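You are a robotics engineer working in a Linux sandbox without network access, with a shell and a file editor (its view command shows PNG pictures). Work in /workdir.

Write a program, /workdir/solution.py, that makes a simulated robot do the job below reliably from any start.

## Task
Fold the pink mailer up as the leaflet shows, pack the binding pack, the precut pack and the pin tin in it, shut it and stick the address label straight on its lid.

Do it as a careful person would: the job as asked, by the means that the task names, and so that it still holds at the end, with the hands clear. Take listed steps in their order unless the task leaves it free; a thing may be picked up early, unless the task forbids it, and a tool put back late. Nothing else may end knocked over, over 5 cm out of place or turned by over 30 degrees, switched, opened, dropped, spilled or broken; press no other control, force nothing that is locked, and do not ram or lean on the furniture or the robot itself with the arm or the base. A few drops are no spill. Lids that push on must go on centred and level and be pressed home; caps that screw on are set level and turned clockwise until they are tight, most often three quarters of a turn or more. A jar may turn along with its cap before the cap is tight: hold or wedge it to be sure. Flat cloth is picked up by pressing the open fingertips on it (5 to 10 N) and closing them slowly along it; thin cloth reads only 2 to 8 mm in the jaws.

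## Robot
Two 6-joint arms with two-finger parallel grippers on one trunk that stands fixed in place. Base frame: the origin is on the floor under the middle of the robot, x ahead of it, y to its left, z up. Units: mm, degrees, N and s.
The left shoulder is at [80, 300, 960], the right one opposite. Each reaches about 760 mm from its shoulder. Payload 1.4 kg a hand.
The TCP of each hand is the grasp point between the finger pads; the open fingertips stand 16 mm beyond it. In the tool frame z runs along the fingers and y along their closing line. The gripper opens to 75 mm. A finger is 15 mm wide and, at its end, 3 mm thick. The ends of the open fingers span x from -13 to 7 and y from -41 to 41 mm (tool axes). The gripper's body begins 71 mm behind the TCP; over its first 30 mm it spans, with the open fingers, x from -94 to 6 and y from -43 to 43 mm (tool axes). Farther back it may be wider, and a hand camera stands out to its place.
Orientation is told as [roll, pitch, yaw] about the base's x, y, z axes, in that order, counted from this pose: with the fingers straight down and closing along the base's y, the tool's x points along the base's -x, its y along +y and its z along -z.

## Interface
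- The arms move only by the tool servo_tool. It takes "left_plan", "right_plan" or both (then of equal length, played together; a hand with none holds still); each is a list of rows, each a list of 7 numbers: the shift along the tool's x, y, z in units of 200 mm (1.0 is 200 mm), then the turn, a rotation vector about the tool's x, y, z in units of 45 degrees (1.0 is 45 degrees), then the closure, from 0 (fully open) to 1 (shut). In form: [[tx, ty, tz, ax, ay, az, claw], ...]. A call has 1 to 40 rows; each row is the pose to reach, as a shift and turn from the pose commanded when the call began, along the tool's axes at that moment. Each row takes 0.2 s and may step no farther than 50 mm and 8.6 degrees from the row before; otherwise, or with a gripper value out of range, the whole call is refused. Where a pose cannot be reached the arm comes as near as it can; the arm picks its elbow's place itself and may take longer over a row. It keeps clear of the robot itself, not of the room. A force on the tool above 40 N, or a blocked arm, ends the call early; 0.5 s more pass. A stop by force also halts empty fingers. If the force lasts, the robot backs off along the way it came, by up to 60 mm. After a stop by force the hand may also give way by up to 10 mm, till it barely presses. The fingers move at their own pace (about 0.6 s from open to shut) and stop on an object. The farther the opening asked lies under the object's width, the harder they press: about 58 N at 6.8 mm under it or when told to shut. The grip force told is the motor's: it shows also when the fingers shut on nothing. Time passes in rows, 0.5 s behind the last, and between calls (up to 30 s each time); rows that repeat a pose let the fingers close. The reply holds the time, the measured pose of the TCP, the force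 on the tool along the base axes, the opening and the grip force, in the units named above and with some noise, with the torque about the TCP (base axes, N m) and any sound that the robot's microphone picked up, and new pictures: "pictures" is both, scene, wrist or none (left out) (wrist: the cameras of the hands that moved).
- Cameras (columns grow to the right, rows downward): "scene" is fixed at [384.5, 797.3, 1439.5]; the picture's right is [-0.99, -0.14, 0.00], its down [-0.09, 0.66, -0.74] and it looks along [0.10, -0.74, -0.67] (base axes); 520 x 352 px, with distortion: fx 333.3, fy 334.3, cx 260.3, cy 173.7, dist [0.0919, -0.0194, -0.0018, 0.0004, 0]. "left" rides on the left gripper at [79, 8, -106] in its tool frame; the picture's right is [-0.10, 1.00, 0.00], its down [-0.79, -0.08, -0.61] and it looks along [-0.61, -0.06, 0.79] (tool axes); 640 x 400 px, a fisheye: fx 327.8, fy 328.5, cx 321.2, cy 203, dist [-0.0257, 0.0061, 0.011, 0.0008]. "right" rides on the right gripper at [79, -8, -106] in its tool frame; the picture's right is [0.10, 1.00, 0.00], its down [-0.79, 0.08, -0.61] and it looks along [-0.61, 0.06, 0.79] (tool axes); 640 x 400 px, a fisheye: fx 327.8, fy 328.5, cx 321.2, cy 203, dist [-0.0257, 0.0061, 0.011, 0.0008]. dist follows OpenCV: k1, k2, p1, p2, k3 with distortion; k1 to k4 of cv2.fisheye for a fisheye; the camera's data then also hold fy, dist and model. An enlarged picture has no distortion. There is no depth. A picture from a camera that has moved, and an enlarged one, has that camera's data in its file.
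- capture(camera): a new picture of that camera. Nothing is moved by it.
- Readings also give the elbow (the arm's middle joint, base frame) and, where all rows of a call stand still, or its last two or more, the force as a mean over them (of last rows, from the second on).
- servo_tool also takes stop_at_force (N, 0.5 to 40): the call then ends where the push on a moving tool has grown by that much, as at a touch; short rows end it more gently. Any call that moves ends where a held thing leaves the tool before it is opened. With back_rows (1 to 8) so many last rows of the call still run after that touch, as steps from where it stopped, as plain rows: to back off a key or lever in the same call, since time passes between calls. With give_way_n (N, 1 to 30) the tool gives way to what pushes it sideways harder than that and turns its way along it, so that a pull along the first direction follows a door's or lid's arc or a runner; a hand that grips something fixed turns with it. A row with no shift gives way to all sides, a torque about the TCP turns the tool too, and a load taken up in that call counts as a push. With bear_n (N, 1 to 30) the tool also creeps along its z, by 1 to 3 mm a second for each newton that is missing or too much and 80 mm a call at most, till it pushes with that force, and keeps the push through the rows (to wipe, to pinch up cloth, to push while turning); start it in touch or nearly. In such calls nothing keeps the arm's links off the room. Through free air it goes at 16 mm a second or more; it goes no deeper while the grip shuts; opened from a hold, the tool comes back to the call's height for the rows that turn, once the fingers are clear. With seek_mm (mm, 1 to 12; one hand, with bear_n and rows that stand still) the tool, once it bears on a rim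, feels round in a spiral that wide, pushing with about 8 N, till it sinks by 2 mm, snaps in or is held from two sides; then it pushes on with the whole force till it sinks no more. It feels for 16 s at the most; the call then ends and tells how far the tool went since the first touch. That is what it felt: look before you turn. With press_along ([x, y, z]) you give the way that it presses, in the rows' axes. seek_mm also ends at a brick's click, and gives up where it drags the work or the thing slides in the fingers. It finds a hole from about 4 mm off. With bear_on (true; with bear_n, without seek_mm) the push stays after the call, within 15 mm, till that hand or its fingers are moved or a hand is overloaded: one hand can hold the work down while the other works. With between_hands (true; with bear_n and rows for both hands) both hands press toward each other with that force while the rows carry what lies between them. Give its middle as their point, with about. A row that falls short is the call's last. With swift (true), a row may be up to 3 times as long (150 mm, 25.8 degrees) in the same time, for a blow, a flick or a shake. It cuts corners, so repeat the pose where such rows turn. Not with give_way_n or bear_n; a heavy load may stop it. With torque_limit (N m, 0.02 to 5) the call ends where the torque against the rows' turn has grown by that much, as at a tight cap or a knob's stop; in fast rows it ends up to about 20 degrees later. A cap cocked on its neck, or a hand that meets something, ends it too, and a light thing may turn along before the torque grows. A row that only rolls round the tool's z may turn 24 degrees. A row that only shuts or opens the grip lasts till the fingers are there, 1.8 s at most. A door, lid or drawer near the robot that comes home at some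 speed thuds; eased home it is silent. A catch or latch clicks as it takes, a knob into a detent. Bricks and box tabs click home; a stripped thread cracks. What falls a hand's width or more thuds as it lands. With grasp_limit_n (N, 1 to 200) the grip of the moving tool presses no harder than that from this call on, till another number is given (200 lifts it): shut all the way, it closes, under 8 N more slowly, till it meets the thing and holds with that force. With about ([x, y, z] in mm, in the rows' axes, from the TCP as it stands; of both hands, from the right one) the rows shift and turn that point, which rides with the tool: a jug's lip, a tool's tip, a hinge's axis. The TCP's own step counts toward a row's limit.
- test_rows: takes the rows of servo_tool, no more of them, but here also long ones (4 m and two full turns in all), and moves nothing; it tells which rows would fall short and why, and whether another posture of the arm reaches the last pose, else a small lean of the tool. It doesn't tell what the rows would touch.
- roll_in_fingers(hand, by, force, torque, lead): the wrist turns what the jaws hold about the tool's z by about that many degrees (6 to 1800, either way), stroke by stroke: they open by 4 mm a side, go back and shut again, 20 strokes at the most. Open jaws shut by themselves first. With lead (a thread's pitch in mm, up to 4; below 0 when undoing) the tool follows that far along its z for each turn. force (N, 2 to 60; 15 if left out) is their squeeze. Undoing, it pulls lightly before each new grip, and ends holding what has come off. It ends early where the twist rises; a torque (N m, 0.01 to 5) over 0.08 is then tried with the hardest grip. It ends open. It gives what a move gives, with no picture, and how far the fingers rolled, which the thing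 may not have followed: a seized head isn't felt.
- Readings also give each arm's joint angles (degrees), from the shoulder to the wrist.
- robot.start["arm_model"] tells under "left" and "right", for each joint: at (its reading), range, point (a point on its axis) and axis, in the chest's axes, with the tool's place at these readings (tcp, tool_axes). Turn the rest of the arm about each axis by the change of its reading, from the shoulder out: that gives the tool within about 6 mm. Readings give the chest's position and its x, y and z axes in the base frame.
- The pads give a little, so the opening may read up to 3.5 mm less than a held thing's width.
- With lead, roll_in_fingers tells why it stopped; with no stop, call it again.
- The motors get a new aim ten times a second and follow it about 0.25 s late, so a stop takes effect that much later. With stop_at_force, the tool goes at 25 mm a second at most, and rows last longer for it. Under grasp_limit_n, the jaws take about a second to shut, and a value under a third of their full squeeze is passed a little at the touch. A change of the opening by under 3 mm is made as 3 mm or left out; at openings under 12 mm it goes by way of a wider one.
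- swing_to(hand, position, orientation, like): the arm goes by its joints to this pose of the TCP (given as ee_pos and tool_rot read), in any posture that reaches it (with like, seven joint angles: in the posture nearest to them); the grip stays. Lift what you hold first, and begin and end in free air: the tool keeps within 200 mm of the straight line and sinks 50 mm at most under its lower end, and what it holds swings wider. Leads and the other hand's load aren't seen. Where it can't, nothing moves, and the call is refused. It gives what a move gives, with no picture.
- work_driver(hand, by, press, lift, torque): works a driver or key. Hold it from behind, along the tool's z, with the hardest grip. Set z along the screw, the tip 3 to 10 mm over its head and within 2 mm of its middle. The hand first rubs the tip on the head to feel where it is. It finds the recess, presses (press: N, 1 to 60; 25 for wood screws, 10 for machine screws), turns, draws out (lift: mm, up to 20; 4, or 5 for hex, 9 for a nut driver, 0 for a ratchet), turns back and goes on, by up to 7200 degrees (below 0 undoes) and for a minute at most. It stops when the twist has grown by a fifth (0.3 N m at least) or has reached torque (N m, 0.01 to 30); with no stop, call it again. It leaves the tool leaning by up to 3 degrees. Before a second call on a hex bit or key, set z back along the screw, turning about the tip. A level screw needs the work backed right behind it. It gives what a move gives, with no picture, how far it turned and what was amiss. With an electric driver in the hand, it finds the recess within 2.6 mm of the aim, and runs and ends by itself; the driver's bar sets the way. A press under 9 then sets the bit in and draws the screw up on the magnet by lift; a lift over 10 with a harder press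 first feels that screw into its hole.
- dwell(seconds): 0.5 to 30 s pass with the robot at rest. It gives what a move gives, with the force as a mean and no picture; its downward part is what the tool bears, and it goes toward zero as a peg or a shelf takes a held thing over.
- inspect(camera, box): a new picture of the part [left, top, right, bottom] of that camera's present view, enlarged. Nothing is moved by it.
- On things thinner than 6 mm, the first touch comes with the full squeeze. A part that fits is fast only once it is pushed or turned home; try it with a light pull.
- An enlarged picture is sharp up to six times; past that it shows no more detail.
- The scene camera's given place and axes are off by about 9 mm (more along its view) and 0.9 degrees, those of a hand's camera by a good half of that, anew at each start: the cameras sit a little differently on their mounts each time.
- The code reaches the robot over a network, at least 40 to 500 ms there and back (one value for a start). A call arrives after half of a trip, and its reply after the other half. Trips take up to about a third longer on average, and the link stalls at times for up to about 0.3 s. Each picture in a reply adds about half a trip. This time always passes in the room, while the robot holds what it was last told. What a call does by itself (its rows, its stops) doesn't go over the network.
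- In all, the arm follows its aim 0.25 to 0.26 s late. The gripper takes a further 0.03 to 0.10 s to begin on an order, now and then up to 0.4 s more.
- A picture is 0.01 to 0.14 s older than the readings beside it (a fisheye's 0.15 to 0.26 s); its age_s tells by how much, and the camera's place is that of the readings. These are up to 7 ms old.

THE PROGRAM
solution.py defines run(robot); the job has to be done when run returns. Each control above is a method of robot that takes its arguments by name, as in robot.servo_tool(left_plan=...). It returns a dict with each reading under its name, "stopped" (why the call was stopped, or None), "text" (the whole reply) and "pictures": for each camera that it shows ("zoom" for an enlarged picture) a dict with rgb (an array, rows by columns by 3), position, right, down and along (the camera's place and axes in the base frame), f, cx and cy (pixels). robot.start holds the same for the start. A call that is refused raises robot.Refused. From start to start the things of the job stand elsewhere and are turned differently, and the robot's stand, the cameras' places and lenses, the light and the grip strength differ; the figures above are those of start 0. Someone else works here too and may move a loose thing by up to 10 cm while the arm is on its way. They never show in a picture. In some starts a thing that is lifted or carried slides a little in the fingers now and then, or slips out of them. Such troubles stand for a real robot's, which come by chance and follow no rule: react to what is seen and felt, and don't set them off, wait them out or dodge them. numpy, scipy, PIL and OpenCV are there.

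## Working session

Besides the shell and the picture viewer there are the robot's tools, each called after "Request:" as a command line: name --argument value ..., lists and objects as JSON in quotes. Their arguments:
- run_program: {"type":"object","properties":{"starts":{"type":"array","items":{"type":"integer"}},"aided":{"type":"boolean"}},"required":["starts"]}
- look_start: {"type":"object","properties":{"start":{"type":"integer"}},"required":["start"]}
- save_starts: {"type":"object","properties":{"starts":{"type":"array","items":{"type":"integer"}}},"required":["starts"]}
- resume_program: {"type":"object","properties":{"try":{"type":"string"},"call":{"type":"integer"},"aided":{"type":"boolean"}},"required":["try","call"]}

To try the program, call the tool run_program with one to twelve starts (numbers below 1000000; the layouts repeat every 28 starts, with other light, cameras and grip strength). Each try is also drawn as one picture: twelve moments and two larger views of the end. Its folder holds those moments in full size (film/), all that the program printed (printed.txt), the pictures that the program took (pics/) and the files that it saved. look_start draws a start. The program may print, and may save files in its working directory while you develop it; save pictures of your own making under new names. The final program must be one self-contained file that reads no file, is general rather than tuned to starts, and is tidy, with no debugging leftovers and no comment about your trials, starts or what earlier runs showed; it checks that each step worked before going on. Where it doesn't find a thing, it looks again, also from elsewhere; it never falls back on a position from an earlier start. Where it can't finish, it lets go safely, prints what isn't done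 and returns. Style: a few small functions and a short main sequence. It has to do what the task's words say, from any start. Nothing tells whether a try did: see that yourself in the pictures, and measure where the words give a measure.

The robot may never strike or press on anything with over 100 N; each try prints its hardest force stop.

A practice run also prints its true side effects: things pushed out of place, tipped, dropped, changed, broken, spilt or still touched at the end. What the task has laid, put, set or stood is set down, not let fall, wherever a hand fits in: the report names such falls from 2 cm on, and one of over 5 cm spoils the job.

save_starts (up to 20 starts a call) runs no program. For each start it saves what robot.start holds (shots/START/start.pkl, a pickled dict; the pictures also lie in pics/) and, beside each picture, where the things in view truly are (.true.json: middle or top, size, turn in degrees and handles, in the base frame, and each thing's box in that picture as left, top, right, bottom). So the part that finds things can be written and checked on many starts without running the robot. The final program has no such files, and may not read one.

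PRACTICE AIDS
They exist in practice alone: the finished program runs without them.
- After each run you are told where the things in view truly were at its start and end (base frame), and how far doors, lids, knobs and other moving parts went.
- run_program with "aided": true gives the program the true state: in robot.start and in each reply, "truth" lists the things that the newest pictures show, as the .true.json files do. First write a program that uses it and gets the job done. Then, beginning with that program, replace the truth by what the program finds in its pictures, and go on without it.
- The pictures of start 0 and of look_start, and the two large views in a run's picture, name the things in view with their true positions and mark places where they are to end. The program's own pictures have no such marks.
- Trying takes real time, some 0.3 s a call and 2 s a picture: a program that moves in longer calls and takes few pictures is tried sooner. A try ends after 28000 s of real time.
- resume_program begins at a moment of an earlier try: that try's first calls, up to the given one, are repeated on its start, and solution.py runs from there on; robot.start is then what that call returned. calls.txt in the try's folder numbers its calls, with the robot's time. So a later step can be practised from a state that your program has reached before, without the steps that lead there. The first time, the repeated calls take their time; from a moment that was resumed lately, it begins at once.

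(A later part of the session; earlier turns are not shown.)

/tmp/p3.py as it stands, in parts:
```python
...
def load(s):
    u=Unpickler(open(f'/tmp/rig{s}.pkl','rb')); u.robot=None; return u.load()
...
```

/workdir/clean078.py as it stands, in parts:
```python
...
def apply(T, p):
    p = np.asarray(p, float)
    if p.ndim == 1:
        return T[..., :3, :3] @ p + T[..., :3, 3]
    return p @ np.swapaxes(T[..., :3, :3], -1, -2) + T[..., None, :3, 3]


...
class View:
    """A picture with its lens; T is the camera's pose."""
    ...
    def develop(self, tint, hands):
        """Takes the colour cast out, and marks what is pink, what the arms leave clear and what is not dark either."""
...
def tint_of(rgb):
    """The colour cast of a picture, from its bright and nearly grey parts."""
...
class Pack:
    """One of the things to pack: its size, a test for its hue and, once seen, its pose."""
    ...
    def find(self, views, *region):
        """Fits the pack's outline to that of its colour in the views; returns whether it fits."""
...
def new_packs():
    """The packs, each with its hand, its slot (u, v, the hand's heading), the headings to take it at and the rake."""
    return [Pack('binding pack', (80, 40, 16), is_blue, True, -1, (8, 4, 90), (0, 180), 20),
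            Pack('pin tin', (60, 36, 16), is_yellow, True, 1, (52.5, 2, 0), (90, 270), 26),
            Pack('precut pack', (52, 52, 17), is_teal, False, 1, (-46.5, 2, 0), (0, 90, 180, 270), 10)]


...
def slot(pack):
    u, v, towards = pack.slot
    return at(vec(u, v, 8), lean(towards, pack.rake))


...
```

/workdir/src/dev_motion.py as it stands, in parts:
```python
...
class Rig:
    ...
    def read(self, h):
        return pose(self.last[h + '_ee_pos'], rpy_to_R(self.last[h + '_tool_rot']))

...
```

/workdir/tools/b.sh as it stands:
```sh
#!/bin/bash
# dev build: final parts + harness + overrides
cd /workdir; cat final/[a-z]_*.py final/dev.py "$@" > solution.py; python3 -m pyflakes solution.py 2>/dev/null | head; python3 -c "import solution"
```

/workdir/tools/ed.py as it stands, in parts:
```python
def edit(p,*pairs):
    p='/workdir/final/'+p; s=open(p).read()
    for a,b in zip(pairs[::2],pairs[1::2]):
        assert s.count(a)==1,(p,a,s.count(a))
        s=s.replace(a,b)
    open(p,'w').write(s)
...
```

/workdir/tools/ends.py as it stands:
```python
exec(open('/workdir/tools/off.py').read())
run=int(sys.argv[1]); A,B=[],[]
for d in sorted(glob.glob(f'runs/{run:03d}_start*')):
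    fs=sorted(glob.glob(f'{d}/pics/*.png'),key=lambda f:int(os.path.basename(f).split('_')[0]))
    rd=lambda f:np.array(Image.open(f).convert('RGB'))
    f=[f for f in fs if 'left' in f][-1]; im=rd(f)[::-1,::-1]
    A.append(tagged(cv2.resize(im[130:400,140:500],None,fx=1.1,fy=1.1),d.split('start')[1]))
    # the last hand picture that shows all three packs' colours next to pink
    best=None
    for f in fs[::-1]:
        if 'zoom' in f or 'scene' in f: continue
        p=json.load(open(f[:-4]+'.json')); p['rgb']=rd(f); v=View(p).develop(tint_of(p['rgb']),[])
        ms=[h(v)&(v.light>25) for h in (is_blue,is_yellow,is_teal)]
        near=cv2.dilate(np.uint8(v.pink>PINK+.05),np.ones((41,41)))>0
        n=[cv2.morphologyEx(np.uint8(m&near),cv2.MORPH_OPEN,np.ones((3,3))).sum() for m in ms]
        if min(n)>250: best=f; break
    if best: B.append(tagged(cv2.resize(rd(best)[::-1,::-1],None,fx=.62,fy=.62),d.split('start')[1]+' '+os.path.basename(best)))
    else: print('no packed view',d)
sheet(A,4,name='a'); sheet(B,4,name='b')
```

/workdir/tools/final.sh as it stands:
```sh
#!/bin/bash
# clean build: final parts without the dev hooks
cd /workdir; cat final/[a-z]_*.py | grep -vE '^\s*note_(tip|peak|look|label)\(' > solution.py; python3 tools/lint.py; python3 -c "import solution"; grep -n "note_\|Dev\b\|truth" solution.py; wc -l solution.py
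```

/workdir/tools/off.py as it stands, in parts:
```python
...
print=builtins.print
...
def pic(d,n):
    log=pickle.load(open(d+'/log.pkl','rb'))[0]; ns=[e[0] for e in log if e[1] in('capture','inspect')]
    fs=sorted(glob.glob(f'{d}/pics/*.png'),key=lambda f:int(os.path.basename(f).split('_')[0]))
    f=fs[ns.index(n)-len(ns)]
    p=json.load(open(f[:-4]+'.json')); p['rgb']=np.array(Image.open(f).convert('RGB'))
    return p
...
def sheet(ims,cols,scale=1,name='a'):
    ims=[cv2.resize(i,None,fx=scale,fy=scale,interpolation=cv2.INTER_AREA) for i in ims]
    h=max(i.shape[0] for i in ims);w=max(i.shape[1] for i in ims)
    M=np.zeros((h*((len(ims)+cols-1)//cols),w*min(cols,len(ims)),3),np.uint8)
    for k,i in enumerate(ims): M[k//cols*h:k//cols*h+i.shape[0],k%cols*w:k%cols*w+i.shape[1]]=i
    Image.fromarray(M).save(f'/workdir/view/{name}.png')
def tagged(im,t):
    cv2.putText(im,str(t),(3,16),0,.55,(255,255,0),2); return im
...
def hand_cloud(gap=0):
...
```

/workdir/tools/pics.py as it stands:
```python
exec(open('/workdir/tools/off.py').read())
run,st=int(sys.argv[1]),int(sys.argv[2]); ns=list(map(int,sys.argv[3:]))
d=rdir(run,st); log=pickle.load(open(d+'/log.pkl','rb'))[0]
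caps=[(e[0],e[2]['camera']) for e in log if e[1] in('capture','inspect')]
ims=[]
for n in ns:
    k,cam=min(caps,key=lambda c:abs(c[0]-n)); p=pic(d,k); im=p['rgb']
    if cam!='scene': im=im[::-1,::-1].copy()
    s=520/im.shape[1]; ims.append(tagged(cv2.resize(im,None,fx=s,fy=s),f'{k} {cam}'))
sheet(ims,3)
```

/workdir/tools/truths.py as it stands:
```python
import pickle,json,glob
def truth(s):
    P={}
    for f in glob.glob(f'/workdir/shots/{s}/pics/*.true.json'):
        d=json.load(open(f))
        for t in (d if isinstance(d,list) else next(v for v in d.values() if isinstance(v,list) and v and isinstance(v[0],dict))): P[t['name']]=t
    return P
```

View /workdir/view/a.png

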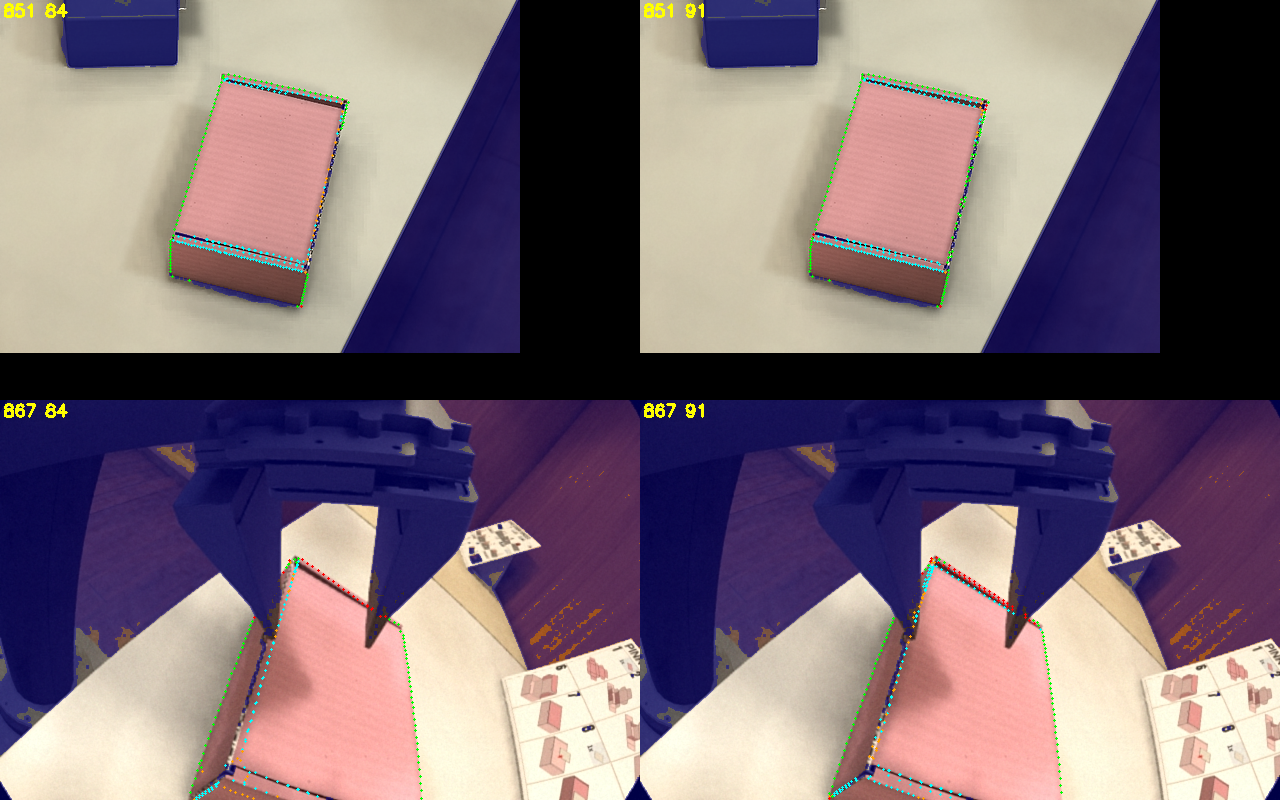

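View /workdir/view/b.png

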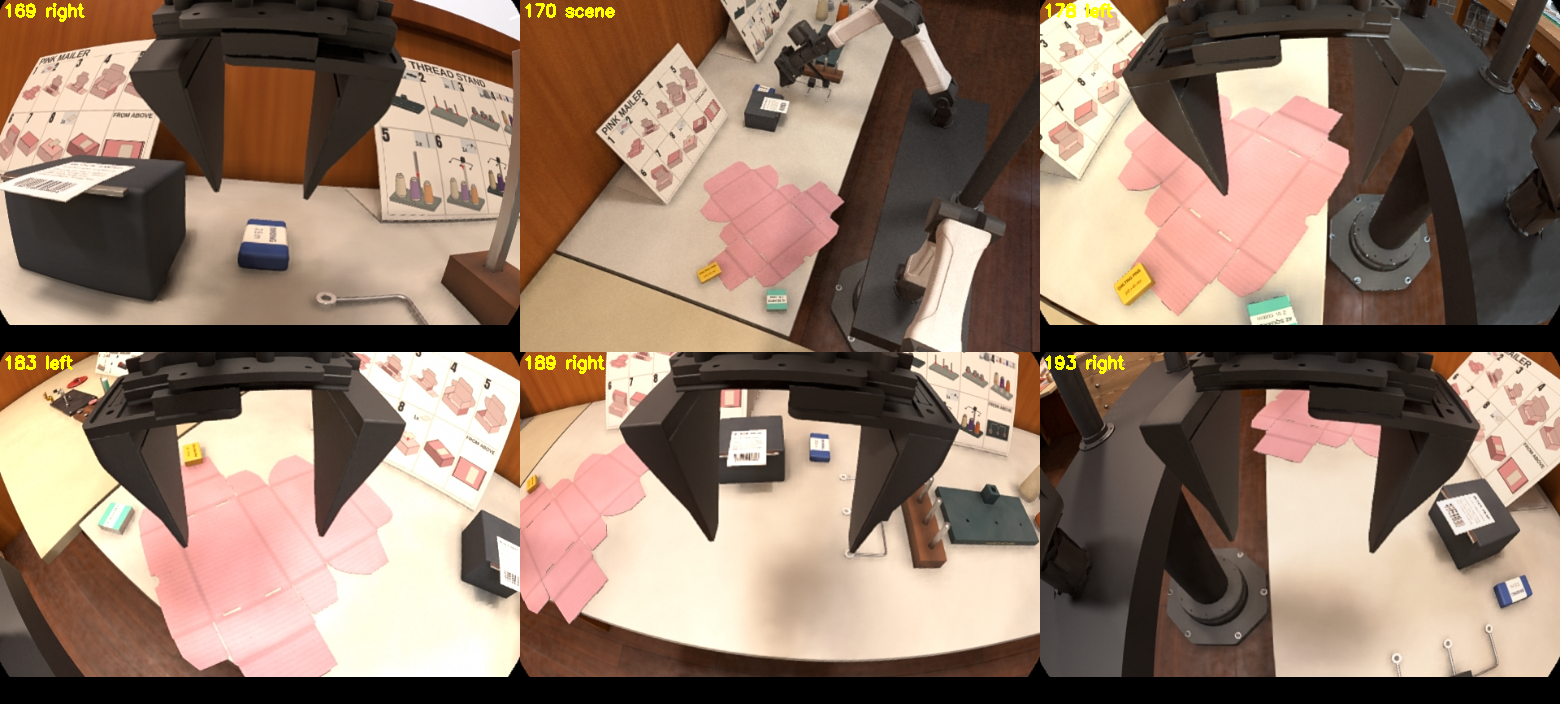

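```bash
cd /workdir && sed -i '2s/.*/import sys, builtins, pickle, glob, os, json; sys.path.insert(0,"\/workdir")/' tools/off.py && rm view/a.png view/b.png && python3 tools/ends.py 78 && ls view/a.png view/b.png
```

```text
view/a.png
view/b.png
```

View /workdir/view/a.png

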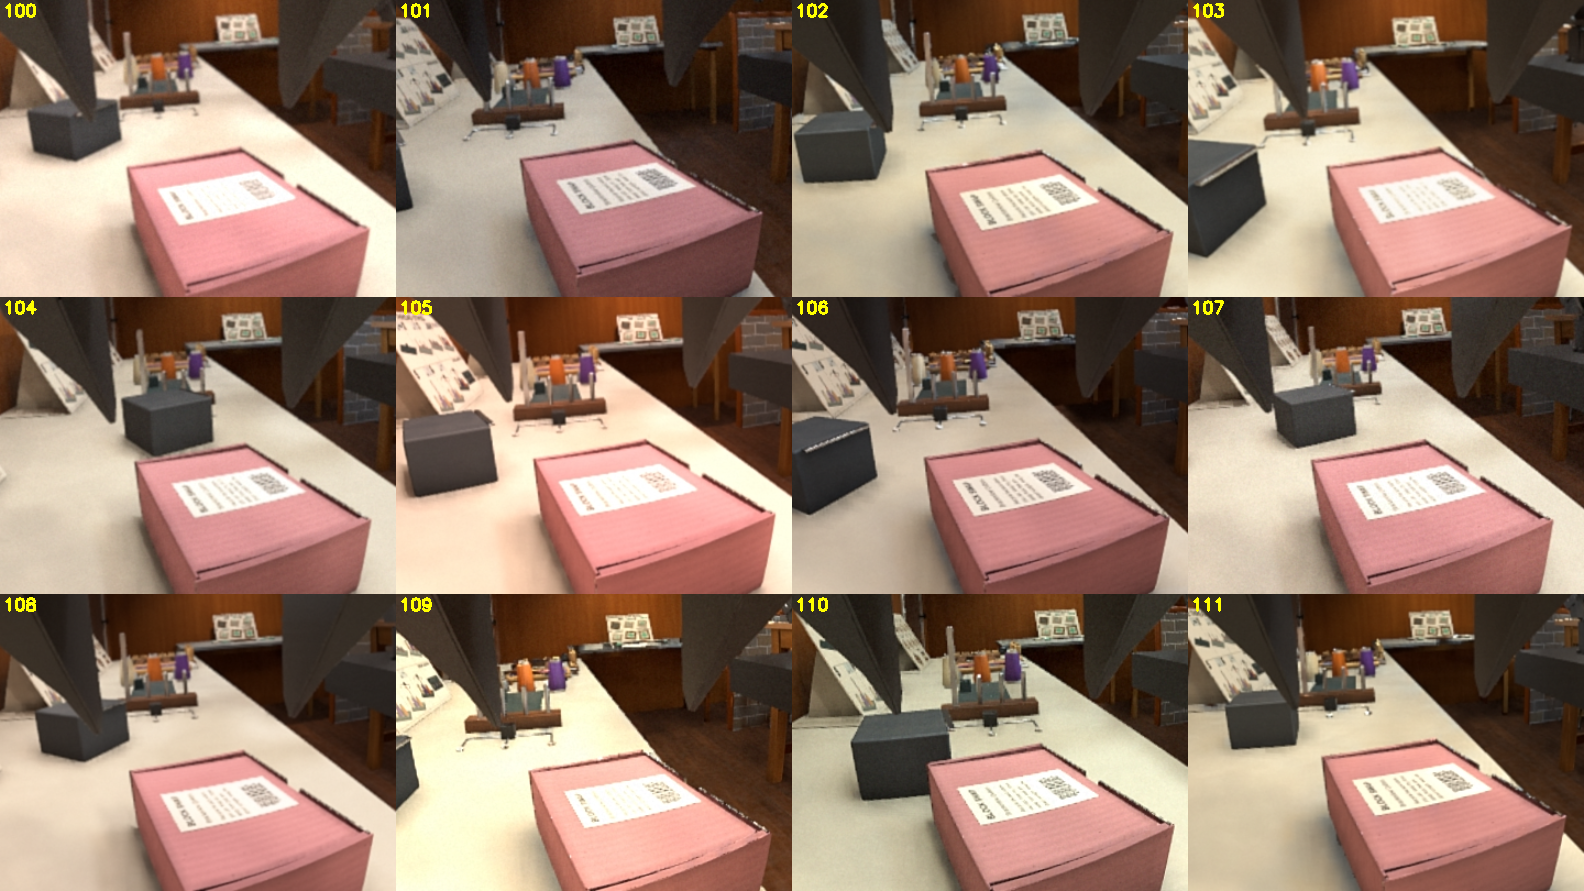

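View /workdir/view/b.png

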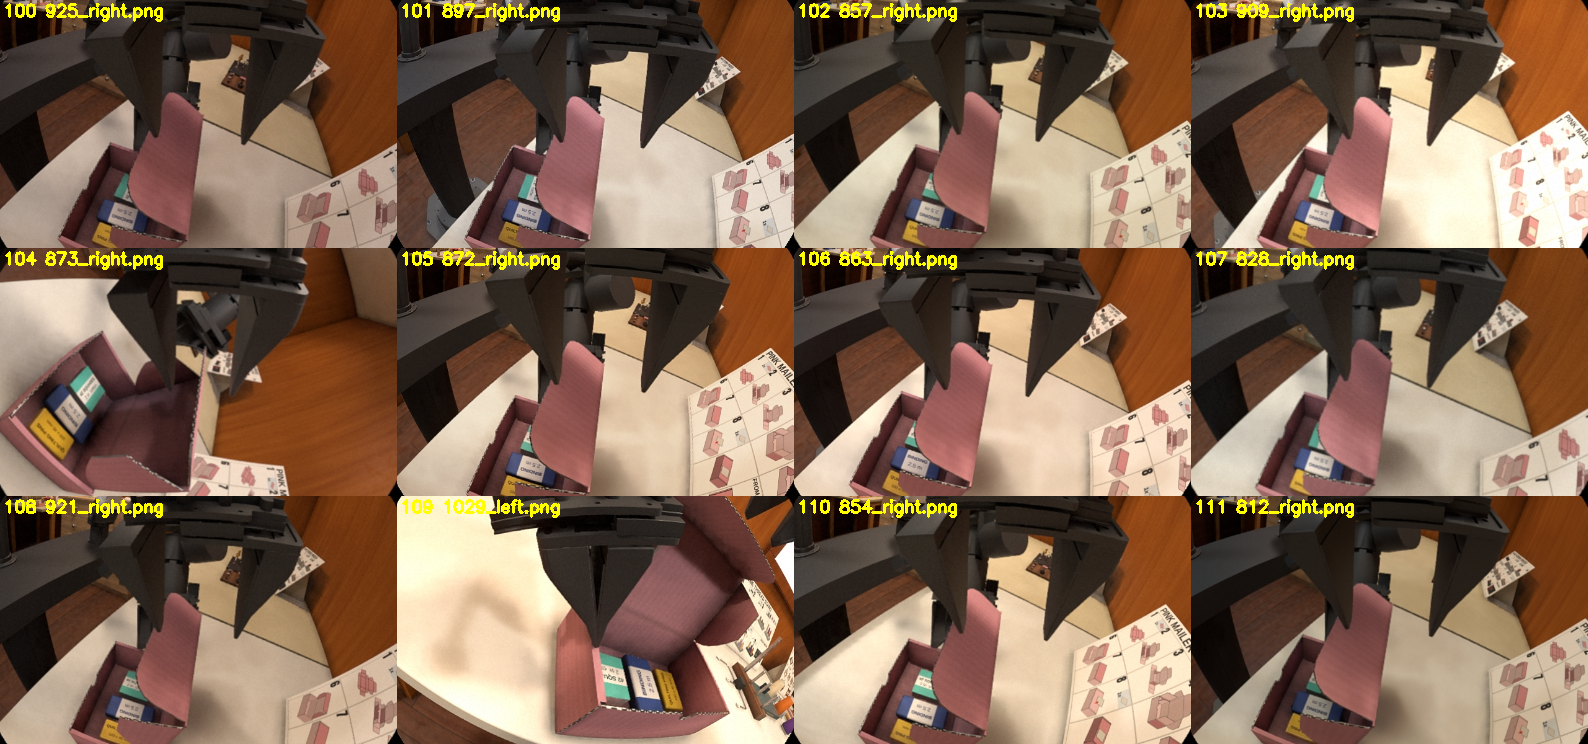

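```bash
cd /workdir; ls view | head -40; grep -n "dwell" runs/078_start105/calls.txt | tail -4; ls runs/078_start105/pics | sort -n | grep png | tail -24 | tr '\n' ' '
```

```text
a.png
a36.png
a47.png
b.png
m1.png
m2.png
769:769 1566.9 s dwell
788:788 1617.8 s dwell
847:847 1720.1 s dwell
880:880 1788.8 s dwell
859_zoom.png 861_left.png 870_zoom.png 872_right.png 917_zoom.png 918_zoom.png 920_right.png 924_zoom.png 926_right.png 942_zoom.png 945_zoom.png 947_left.png 950_scene.png 954_right.png 959_right.png 968_zoom.png 970_right.png 973_zoom.png 975_left.png 1001_zoom.png 1003_left.png 1022_zoom.png 1025_zoom.png 1027_left.png 
```

```bash
cd /workdir && cat > /tmp/v2.py <<'E'
exec(open('/workdir/tools/off.py').read())
d=sys.argv[1]; ims=[]
for f in sys.argv[2:]:
    f=glob.glob(f'runs/{d}/pics/{f}_*.png')[0]; im=np.array(Image.open(f).convert('RGB'))
    if 'left' in f or 'right' in f: im=im[::-1,::-1].copy()
    s=500/im.shape[1]; ims.append(tagged(cv2.resize(im,None,fx=s,fy=s),os.path.basename(f)))
sheet(ims,3)
E
python3 /tmp/v2.py 078_start105 870 872 917 920 924 926; sed -n '812,880p' runs/078_start105/calls.txt | awk '{printf "%s:%s:%s ",$1,$2,substr($4,1,5)}'
```

```text
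812:1667.4:inspe 813:1668.9:servo 814:1669.1:captu 815:1670.6:servo 816:1672.0:servo 817:1673.1:servo 818:1674.8:servo 819:1675.9:servo 820:1677.0:servo 821:1678.1:servo 822:1679.3:servo 823:1680.6:servo 824:1681.5:servo 825:1682.5:servo 826:1683.4:servo 827:1684.5:servo 828:1685.8:servo 829:1687.2:servo 830:1690.3:servo 831:1691.6:servo 832:1692.5:servo 833:1693.4:servo 834:1694.4:servo 835:1695.5:servo 836:1696.4:servo 837:1697.5:servo 838:1698.8:servo 839:1699.7:servo 840:1700.6:servo 841:1701.5:servo 842:1702.5:servo 843:1703.8:servo 844:1705.1:servo 845:1706.4:servo 846:1709.4:servo 847:1720.1:dwell 848:1721.8:servo 849:1723.4:servo 850:1724.3:swing 851:1726.0:servo 852:1727.6:servo 853:1728.5:swing 854:1735.6:servo 855:1736.6:swing 856:1743.9:servo 857:1744.8:swing 858:1745.0:inspe 859:1745.4:inspe 860:1746.9:servo 861:1747.1:captu 862:1756.4:servo 863:1758.9:servo 864:1759.9:swing 865:1760.1:inspe 866:1761.5:servo 867:1761.8:captu 868:1763.3:servo 869:1764.4:servo 870:1765.6:servo 871:1767.2:servo 872:1768.3:servo 873:1769.3:servo 874:1770.3:servo 875:1771.2:servo 876:1772.5:servo 877:1773.8:servo 878:1775.2:servo 879:1778.1:servo 880:1788.8:dwell 
```

View /workdir/view/a.png

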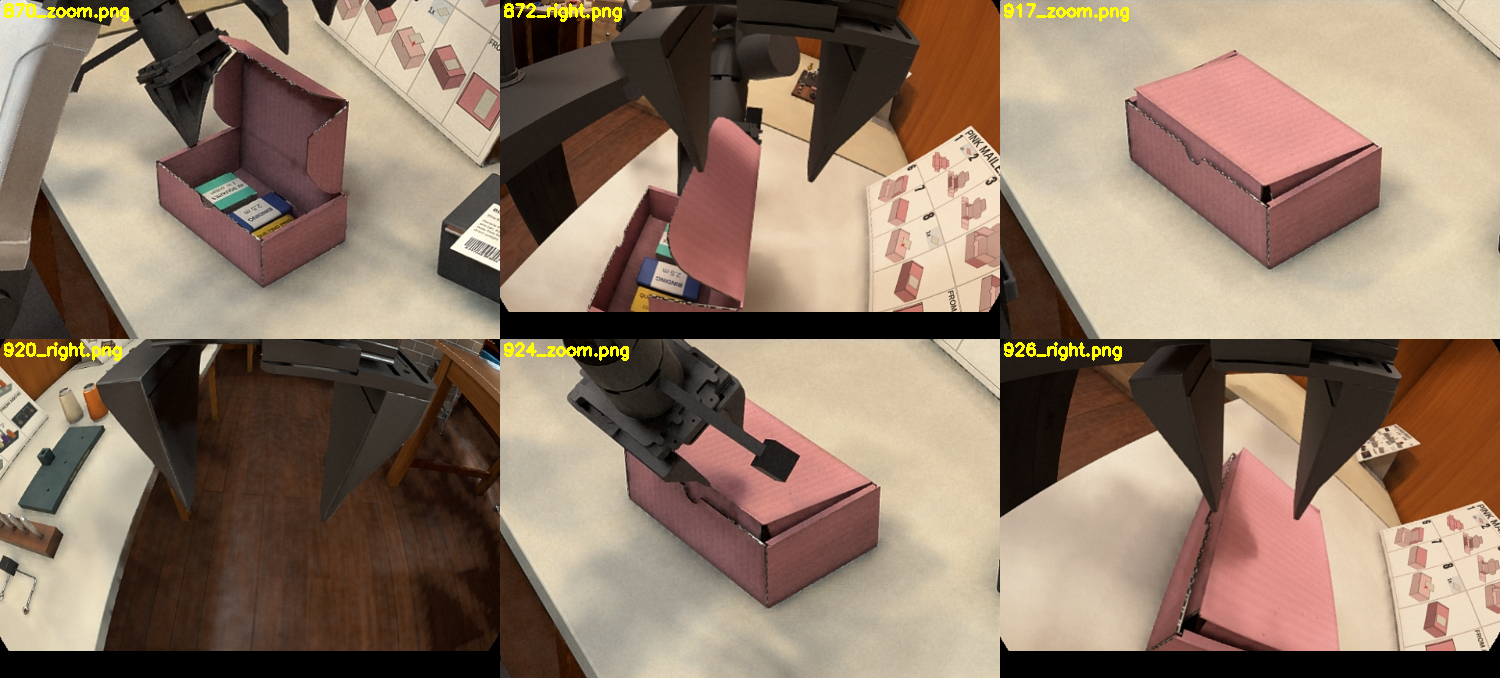

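```bash
cd /workdir && ls runs | head -8; ls runs/00[1-4]*/pics/*.png | head -40; for s in 100 101 108 109; do echo $s; cat runs/078_start$s/printed.txt; done
```

```text
003_start0
004_start0
005_start3
006_start19
006_start3
007_start19
008_start19
009_start19
runs/003_start0/pics/000_left.png
runs/003_start0/pics/000_right.png
runs/003_start0/pics/000_scene.png
runs/003_start0/pics/001_zoom.png
runs/003_start0/pics/003_left.png
runs/003_start0/pics/004_zoom.png
runs/004_start0/pics/000_left.png
runs/004_start0/pics/000_right.png
runs/004_start0/pics/000_scene.png
runs/004_start0/pics/002_left.png
runs/004_start0/pics/003_zoom.png
runs/004_start0/pics/004_zoom.png
runs/004_start0/pics/005_zoom.png
runs/004_start0/pics/006_zoom.png
runs/004_start0/pics/007_zoom.png
runs/004_start0/pics/009_zoom.png
100
the precut pack is not between the fingers
The mailer is packed, shut and labelled.
101
the binding pack is not between the fingers
The mailer is packed, shut and labelled.
108
the blank did not tip
the pin tin is not between the fingers
The mailer is packed, shut and labelled.
109
the left hand missed the lid
The mailer is packed, shut and labelled.
```

```bash
cd /workdir && python3 /tmp/v2.py 004_start0 003 004 005 006 007 009
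```

```text
(no output)
```

View /workdir/view/a.png

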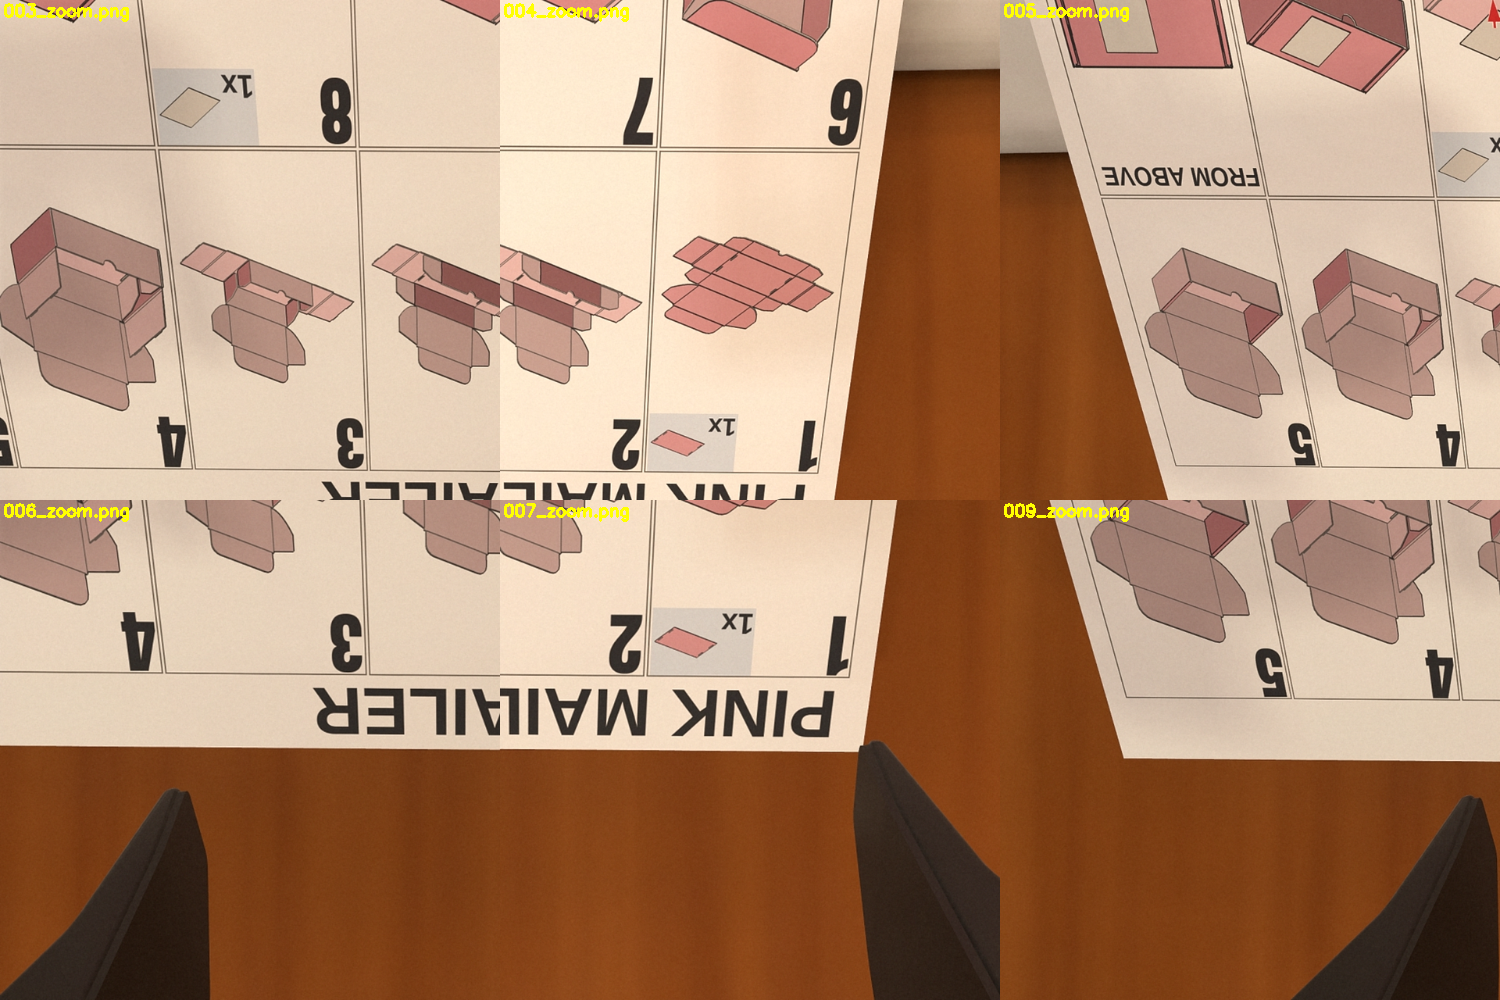

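```bash
cd /workdir && grep -H "leant" runs/0[6-7]*/out.txt | cut -c1-220; cat > /tmp/v3.py <<'E'
exec(open('/workdir/tools/off.py').read())
# packs' places in the hand pictures of an unaided run: shows jumps between two looks
for st,k in ((100,2),(101,0),(108,1)):
    d=f'runs/078_start{st}'; out=[]
    for f in sorted(glob.glob(f'{d}/pics/*.png'),key=lambda f:int(os.path.basename(f).split('_')[0])):
        n=int(os.path.basename(f).split('_')[0])
        if 'zoom' in f or n>760: continue
        p=json.load(open(f[:-4]+'.json')); p['rgb']=np.array(Image.open(f).convert('RGB')); v=View(p).develop(tint_of(p['rgb']),[])
        pack=new_packs()[k]
        if 'scene' in f or n>140:
            if pack.find([v]): out.append(f"{n}{f.split('_')[-1][0]}:{np.int32(pack.T[:2,3]).tolist()}")
    print(st,pack.name,' '.join(out))
E
python3 /tmp/v3.py
```

```text
runs/072_start0/out.txt:   [432] *** {'the right forearm leant on something, up to 4 N': ''}
100 precut pack 0s:[338, 257] 7s:[338, 257] 133s:[338, 257] 142l:[338, 253] 148l:[323, 246] 168s:[338, 257] 194r:[310, 266] 222l:[332, 250] 237s:[429, 279] 241l:[424, 272] 255l:[336, 449] 718r:[296, 366] 745l:[341, 429]
101 binding pack 7s:[477, -297] 132s:[477, -297] 147l:[512, -334] 154r:[474, -315] 158r:[481, -313] 164r:[455, -313] 167s:[477, -297] 171r:[488, -290] 179r:[477, -303] 194s:[460, -383] 198r:[458, -381] 215r:[554, -344] 317s:[554, -346] 319l:[659, -543] 671r:[527, -341] 684r:[558, -352] 706r:[433, -11] 725l:[437, -33] 735l:[437, -33]
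108 pin tin 0s:[562, 117] 7s:[562, 117] 135s:[562, 117] 150l:[530, 113] 157r:[508, 85] 167r:[523, 102] 170s:[562, 116] 206l:[531, 119] 223l:[531, 369] 227l:[522, 371] 443r:[520, 351] 582l:[528, 371] 588l:[527, 370] 700r:[521, 334] 710r:[520, 336] 718l:[526, 387] 742s:[643, 423] 746l:[605, 423]
```

```bash
cd /workdir && tools/b.sh exp/f0.py && cat /tmp/e9.py && python3 /tmp/e9.py 72 0 426 436 2>&1 | cut -c1-200; sed -n '/== 5 /,/== 6 /p' runs/072_start0/out.txt | cut -c1-170; python3 tools/pics.py 72 0 425 433 438
```

```text
exec(open('/workdir/tools/off.py').read())
run,st,a,b=map(int,sys.argv[1:5])
rig=state(run,st,[n for n in states(run,st) if n<=a][-1])[0]
print({k:np.int32([*M[:2,3],yaw_of(M)]).tolist() for k,M in rig.places.items()},rig.bench.edge)
things=cKDTree(rig.bench.points())
for n,tool,kw,r,aims in pickle.load(open(rdir(run,st)+'/log.pkl','rb'))[0]:
    if 'left_ee_pos' in r: rig.reply=r
    if a<=n<=b and tool=='servo_tool':
        sh=[h.shapes(h.joints()) for h in rig.hands]
        print(n,[ (np.int32(apply(h.pose(),TIP)).tolist(),np.int32(h.room(h.joints(),0,things)).tolist(),np.int32(r[h.name+'_wrist_force']).tolist()) for h in rig.hands],'gap',int(arm_gap(*sh)),np.int32(rig.right.joints()),[k for k in r if 'leant' in k])
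{'front': [478, 34, 7], 'regrip': [404, 114, -42], 'back': [419, 130, -49], 'left': [444, 130, -72], 'right': [410, -60, -107], 'packing': [389, 0, -80], 'shutting': [419, -80, -80]} [290.     0.02]
426 [([381, 169, 850], [38, 108, 60], [-11, 0, 13]), ([389, 21, 767], [27, 63, 99], [0, -1, 12])] gap 75 [ 39  58  62  65  64 -90] []
427 [([380, 168, 848], [37, 108, 60], [-7, -3, 11]), ([389, 22, 767], [27, 63, 99], [0, 0, 14])] gap 75 [ 39  58  62  65  64 -90] []
428 [([380, 167, 847], [36, 108, 59], [-6, -6, 11]), ([390, 23, 767], [27, 63, 99], [0, 0, 13])] gap 74 [ 39  58  62  64  64 -90] []
431 [([391, 174, 863], [53, 108, 85], [0, 0, 0]), ([394, 27, 767], [27, 62, 99], [0, 0, 11])] gap 72 [ 39  58  62  63  64 -89] []
432 [([392, 175, 863], [53, 108, 86], [-2, -3, 0]), ([394, 27, 767], [27, 62, 99], [-1, 0, 10])] gap 73 [ 39  58  62  63  64 -89] ['the right forearm leant on something, up to 4 N']
433 [([392, 175, 863], [53, 108, 86], [-5, -1, 7]), ([395, 28, 767], [27, 62, 99], [0, -1, 12])] gap 73 [ 39  58  62  63  64 -89] []
434 [([393, 176, 863], [53, 108, 86], [-2, -3, 3]), ([395, 28, 767], [27, 62, 99], [0, 0, 11])] gap 74 [ 39  58  62  63  64 -89] []
435 [([411, 192, 877], [68, 108, 111], [-4, -6, 7]), ([397, 29, 767], [28, 61, 99], [0, 0, 14])] gap 87 [ 39  58  62  63  64 -89] []
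436 [([412, 193, 878], [70, 108, 112], [-3, -3, 6]), ([397, 30, 767], [28, 61, 99], [0, 0, 11])] gap 88 [ 39  58  62  63  64 -89] []
== 5 raise the front wall done: call 353 t=774 cpu=26 mem=214
[358] look 417/0.93 true [479  49 741   6   0] off [-10.  -10.9  -1.5] li=-5(0) front=82
[372] look 400/0.83 true [414 127 742 -41   0] off [ -8.2 -10.4  -1. ] li=-6(0) front=82
[382] look 246/0.87 true [425 140 743 -48   1] off [ -6.4 -13.1  -0.8] li=-6(0)
[389] hang [-5.7 14.2 -0.2 -0.3 -0.4  0.6] true [429 137 781 -48  16] off [-10.4 -10.1  -0.8] li=-6(0) front=84(87) rt=7(0) ri=6(0)
[429] peek fold_back true [405 119 741 -50   0] off [13.6  7.9  1.2] li=-6(0) lbe=-65(0) front=95(87) back=128(45) rbe=-65(0) lid=-86(-20)
   [432] *** {'the right forearm leant on something, up to 4 N': ''}
[446] look 149/0.84 true [412 126 741 -49   0] off [-5.9 -7.2 -1.4] li=-6(0) lbe=-43(-25) front=93(89) back=83(88) rbe=-43(-25) lid=-31(-34)
== 6 raise the back wall done: call 446 t=954 cpu=28 mem=214
```

View /workdir/view/a.png

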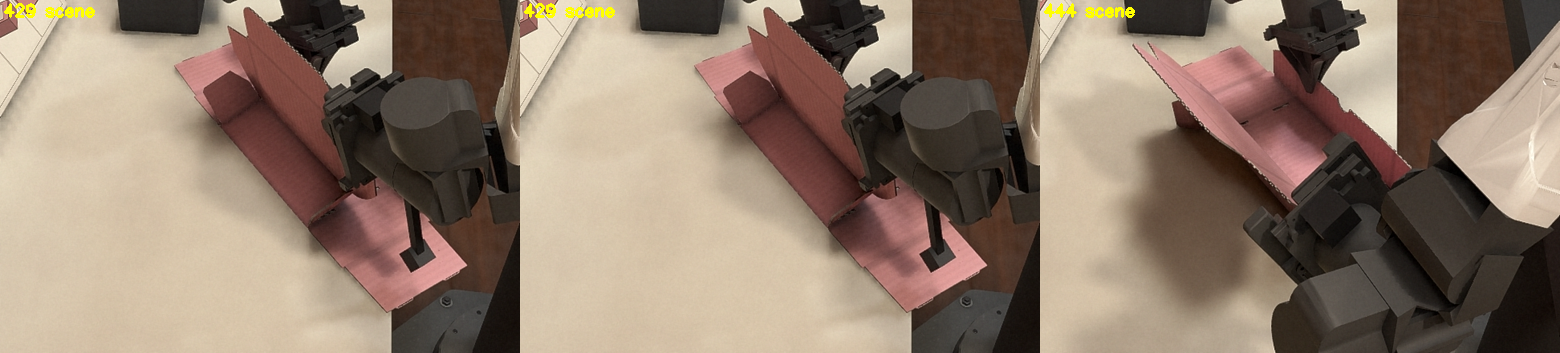

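```bash
cd /workdir && grep -n "packs\[" final/*.py; cat > /tmp/ed2.py <<'E'
exec(open('tools/ed.py').read())
edit('h_bench.py','''            Pack('pin tin', (60, 36, 16), is_yellow, True, 1, (52.5, 2, 0), (90, 270), 26),
            Pack('precut pack', (52, 52, 17), is_teal, False, 1, (-46.5, 2, 0), (0, 90, 180, 270), 10)]''',
'''            Pack('precut pack', (52, 52, 17), is_teal, False, 1, (-46.5, 2, 0), (0, 90, 180, 270), 10),
            Pack('pin tin', (60, 36, 16), is_yellow, True, 1, (52.5, 2, 0), (90, 270), 26)]''')
E
python3 /tmp/ed2.py && tools/final.sh && diff clean078.py solution.py; cat > /tmp/v4.py <<'E'
exec(open('/workdir/tools/off.py').read())
# clearance of the hand over the precut pack when the tin goes in last
P=new_packs(); T=slot(P[2]); C=apply(T,hand_cloud(66))
near=(abs(C[:,0]+46.5)<32)&(abs(C[:,1]-2)<32)
print('lowest hand point over the precut pack',C[near,2].min())
E
python3 /tmp/v4.py
```

```text
longest line 132
2300 solution.py
1126,1127c1126,1127
<             Pack('pin tin', (60, 36, 16), is_yellow, True, 1, (52.5, 2, 0), (90, 270), 26),
<             Pack('precut pack', (52, 52, 17), is_teal, False, 1, (-46.5, 2, 0), (0, 90, 180, 270), 10)]
---
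>             Pack('precut pack', (52, 52, 17), is_teal, False, 1, (-46.5, 2, 0), (0, 90, 180, 270), 10),
>             Pack('pin tin', (60, 36, 16), is_yellow, True, 1, (52.5, 2, 0), (90, 270), 26)]
lowest hand point over the precut pack 79.86474801375368
```

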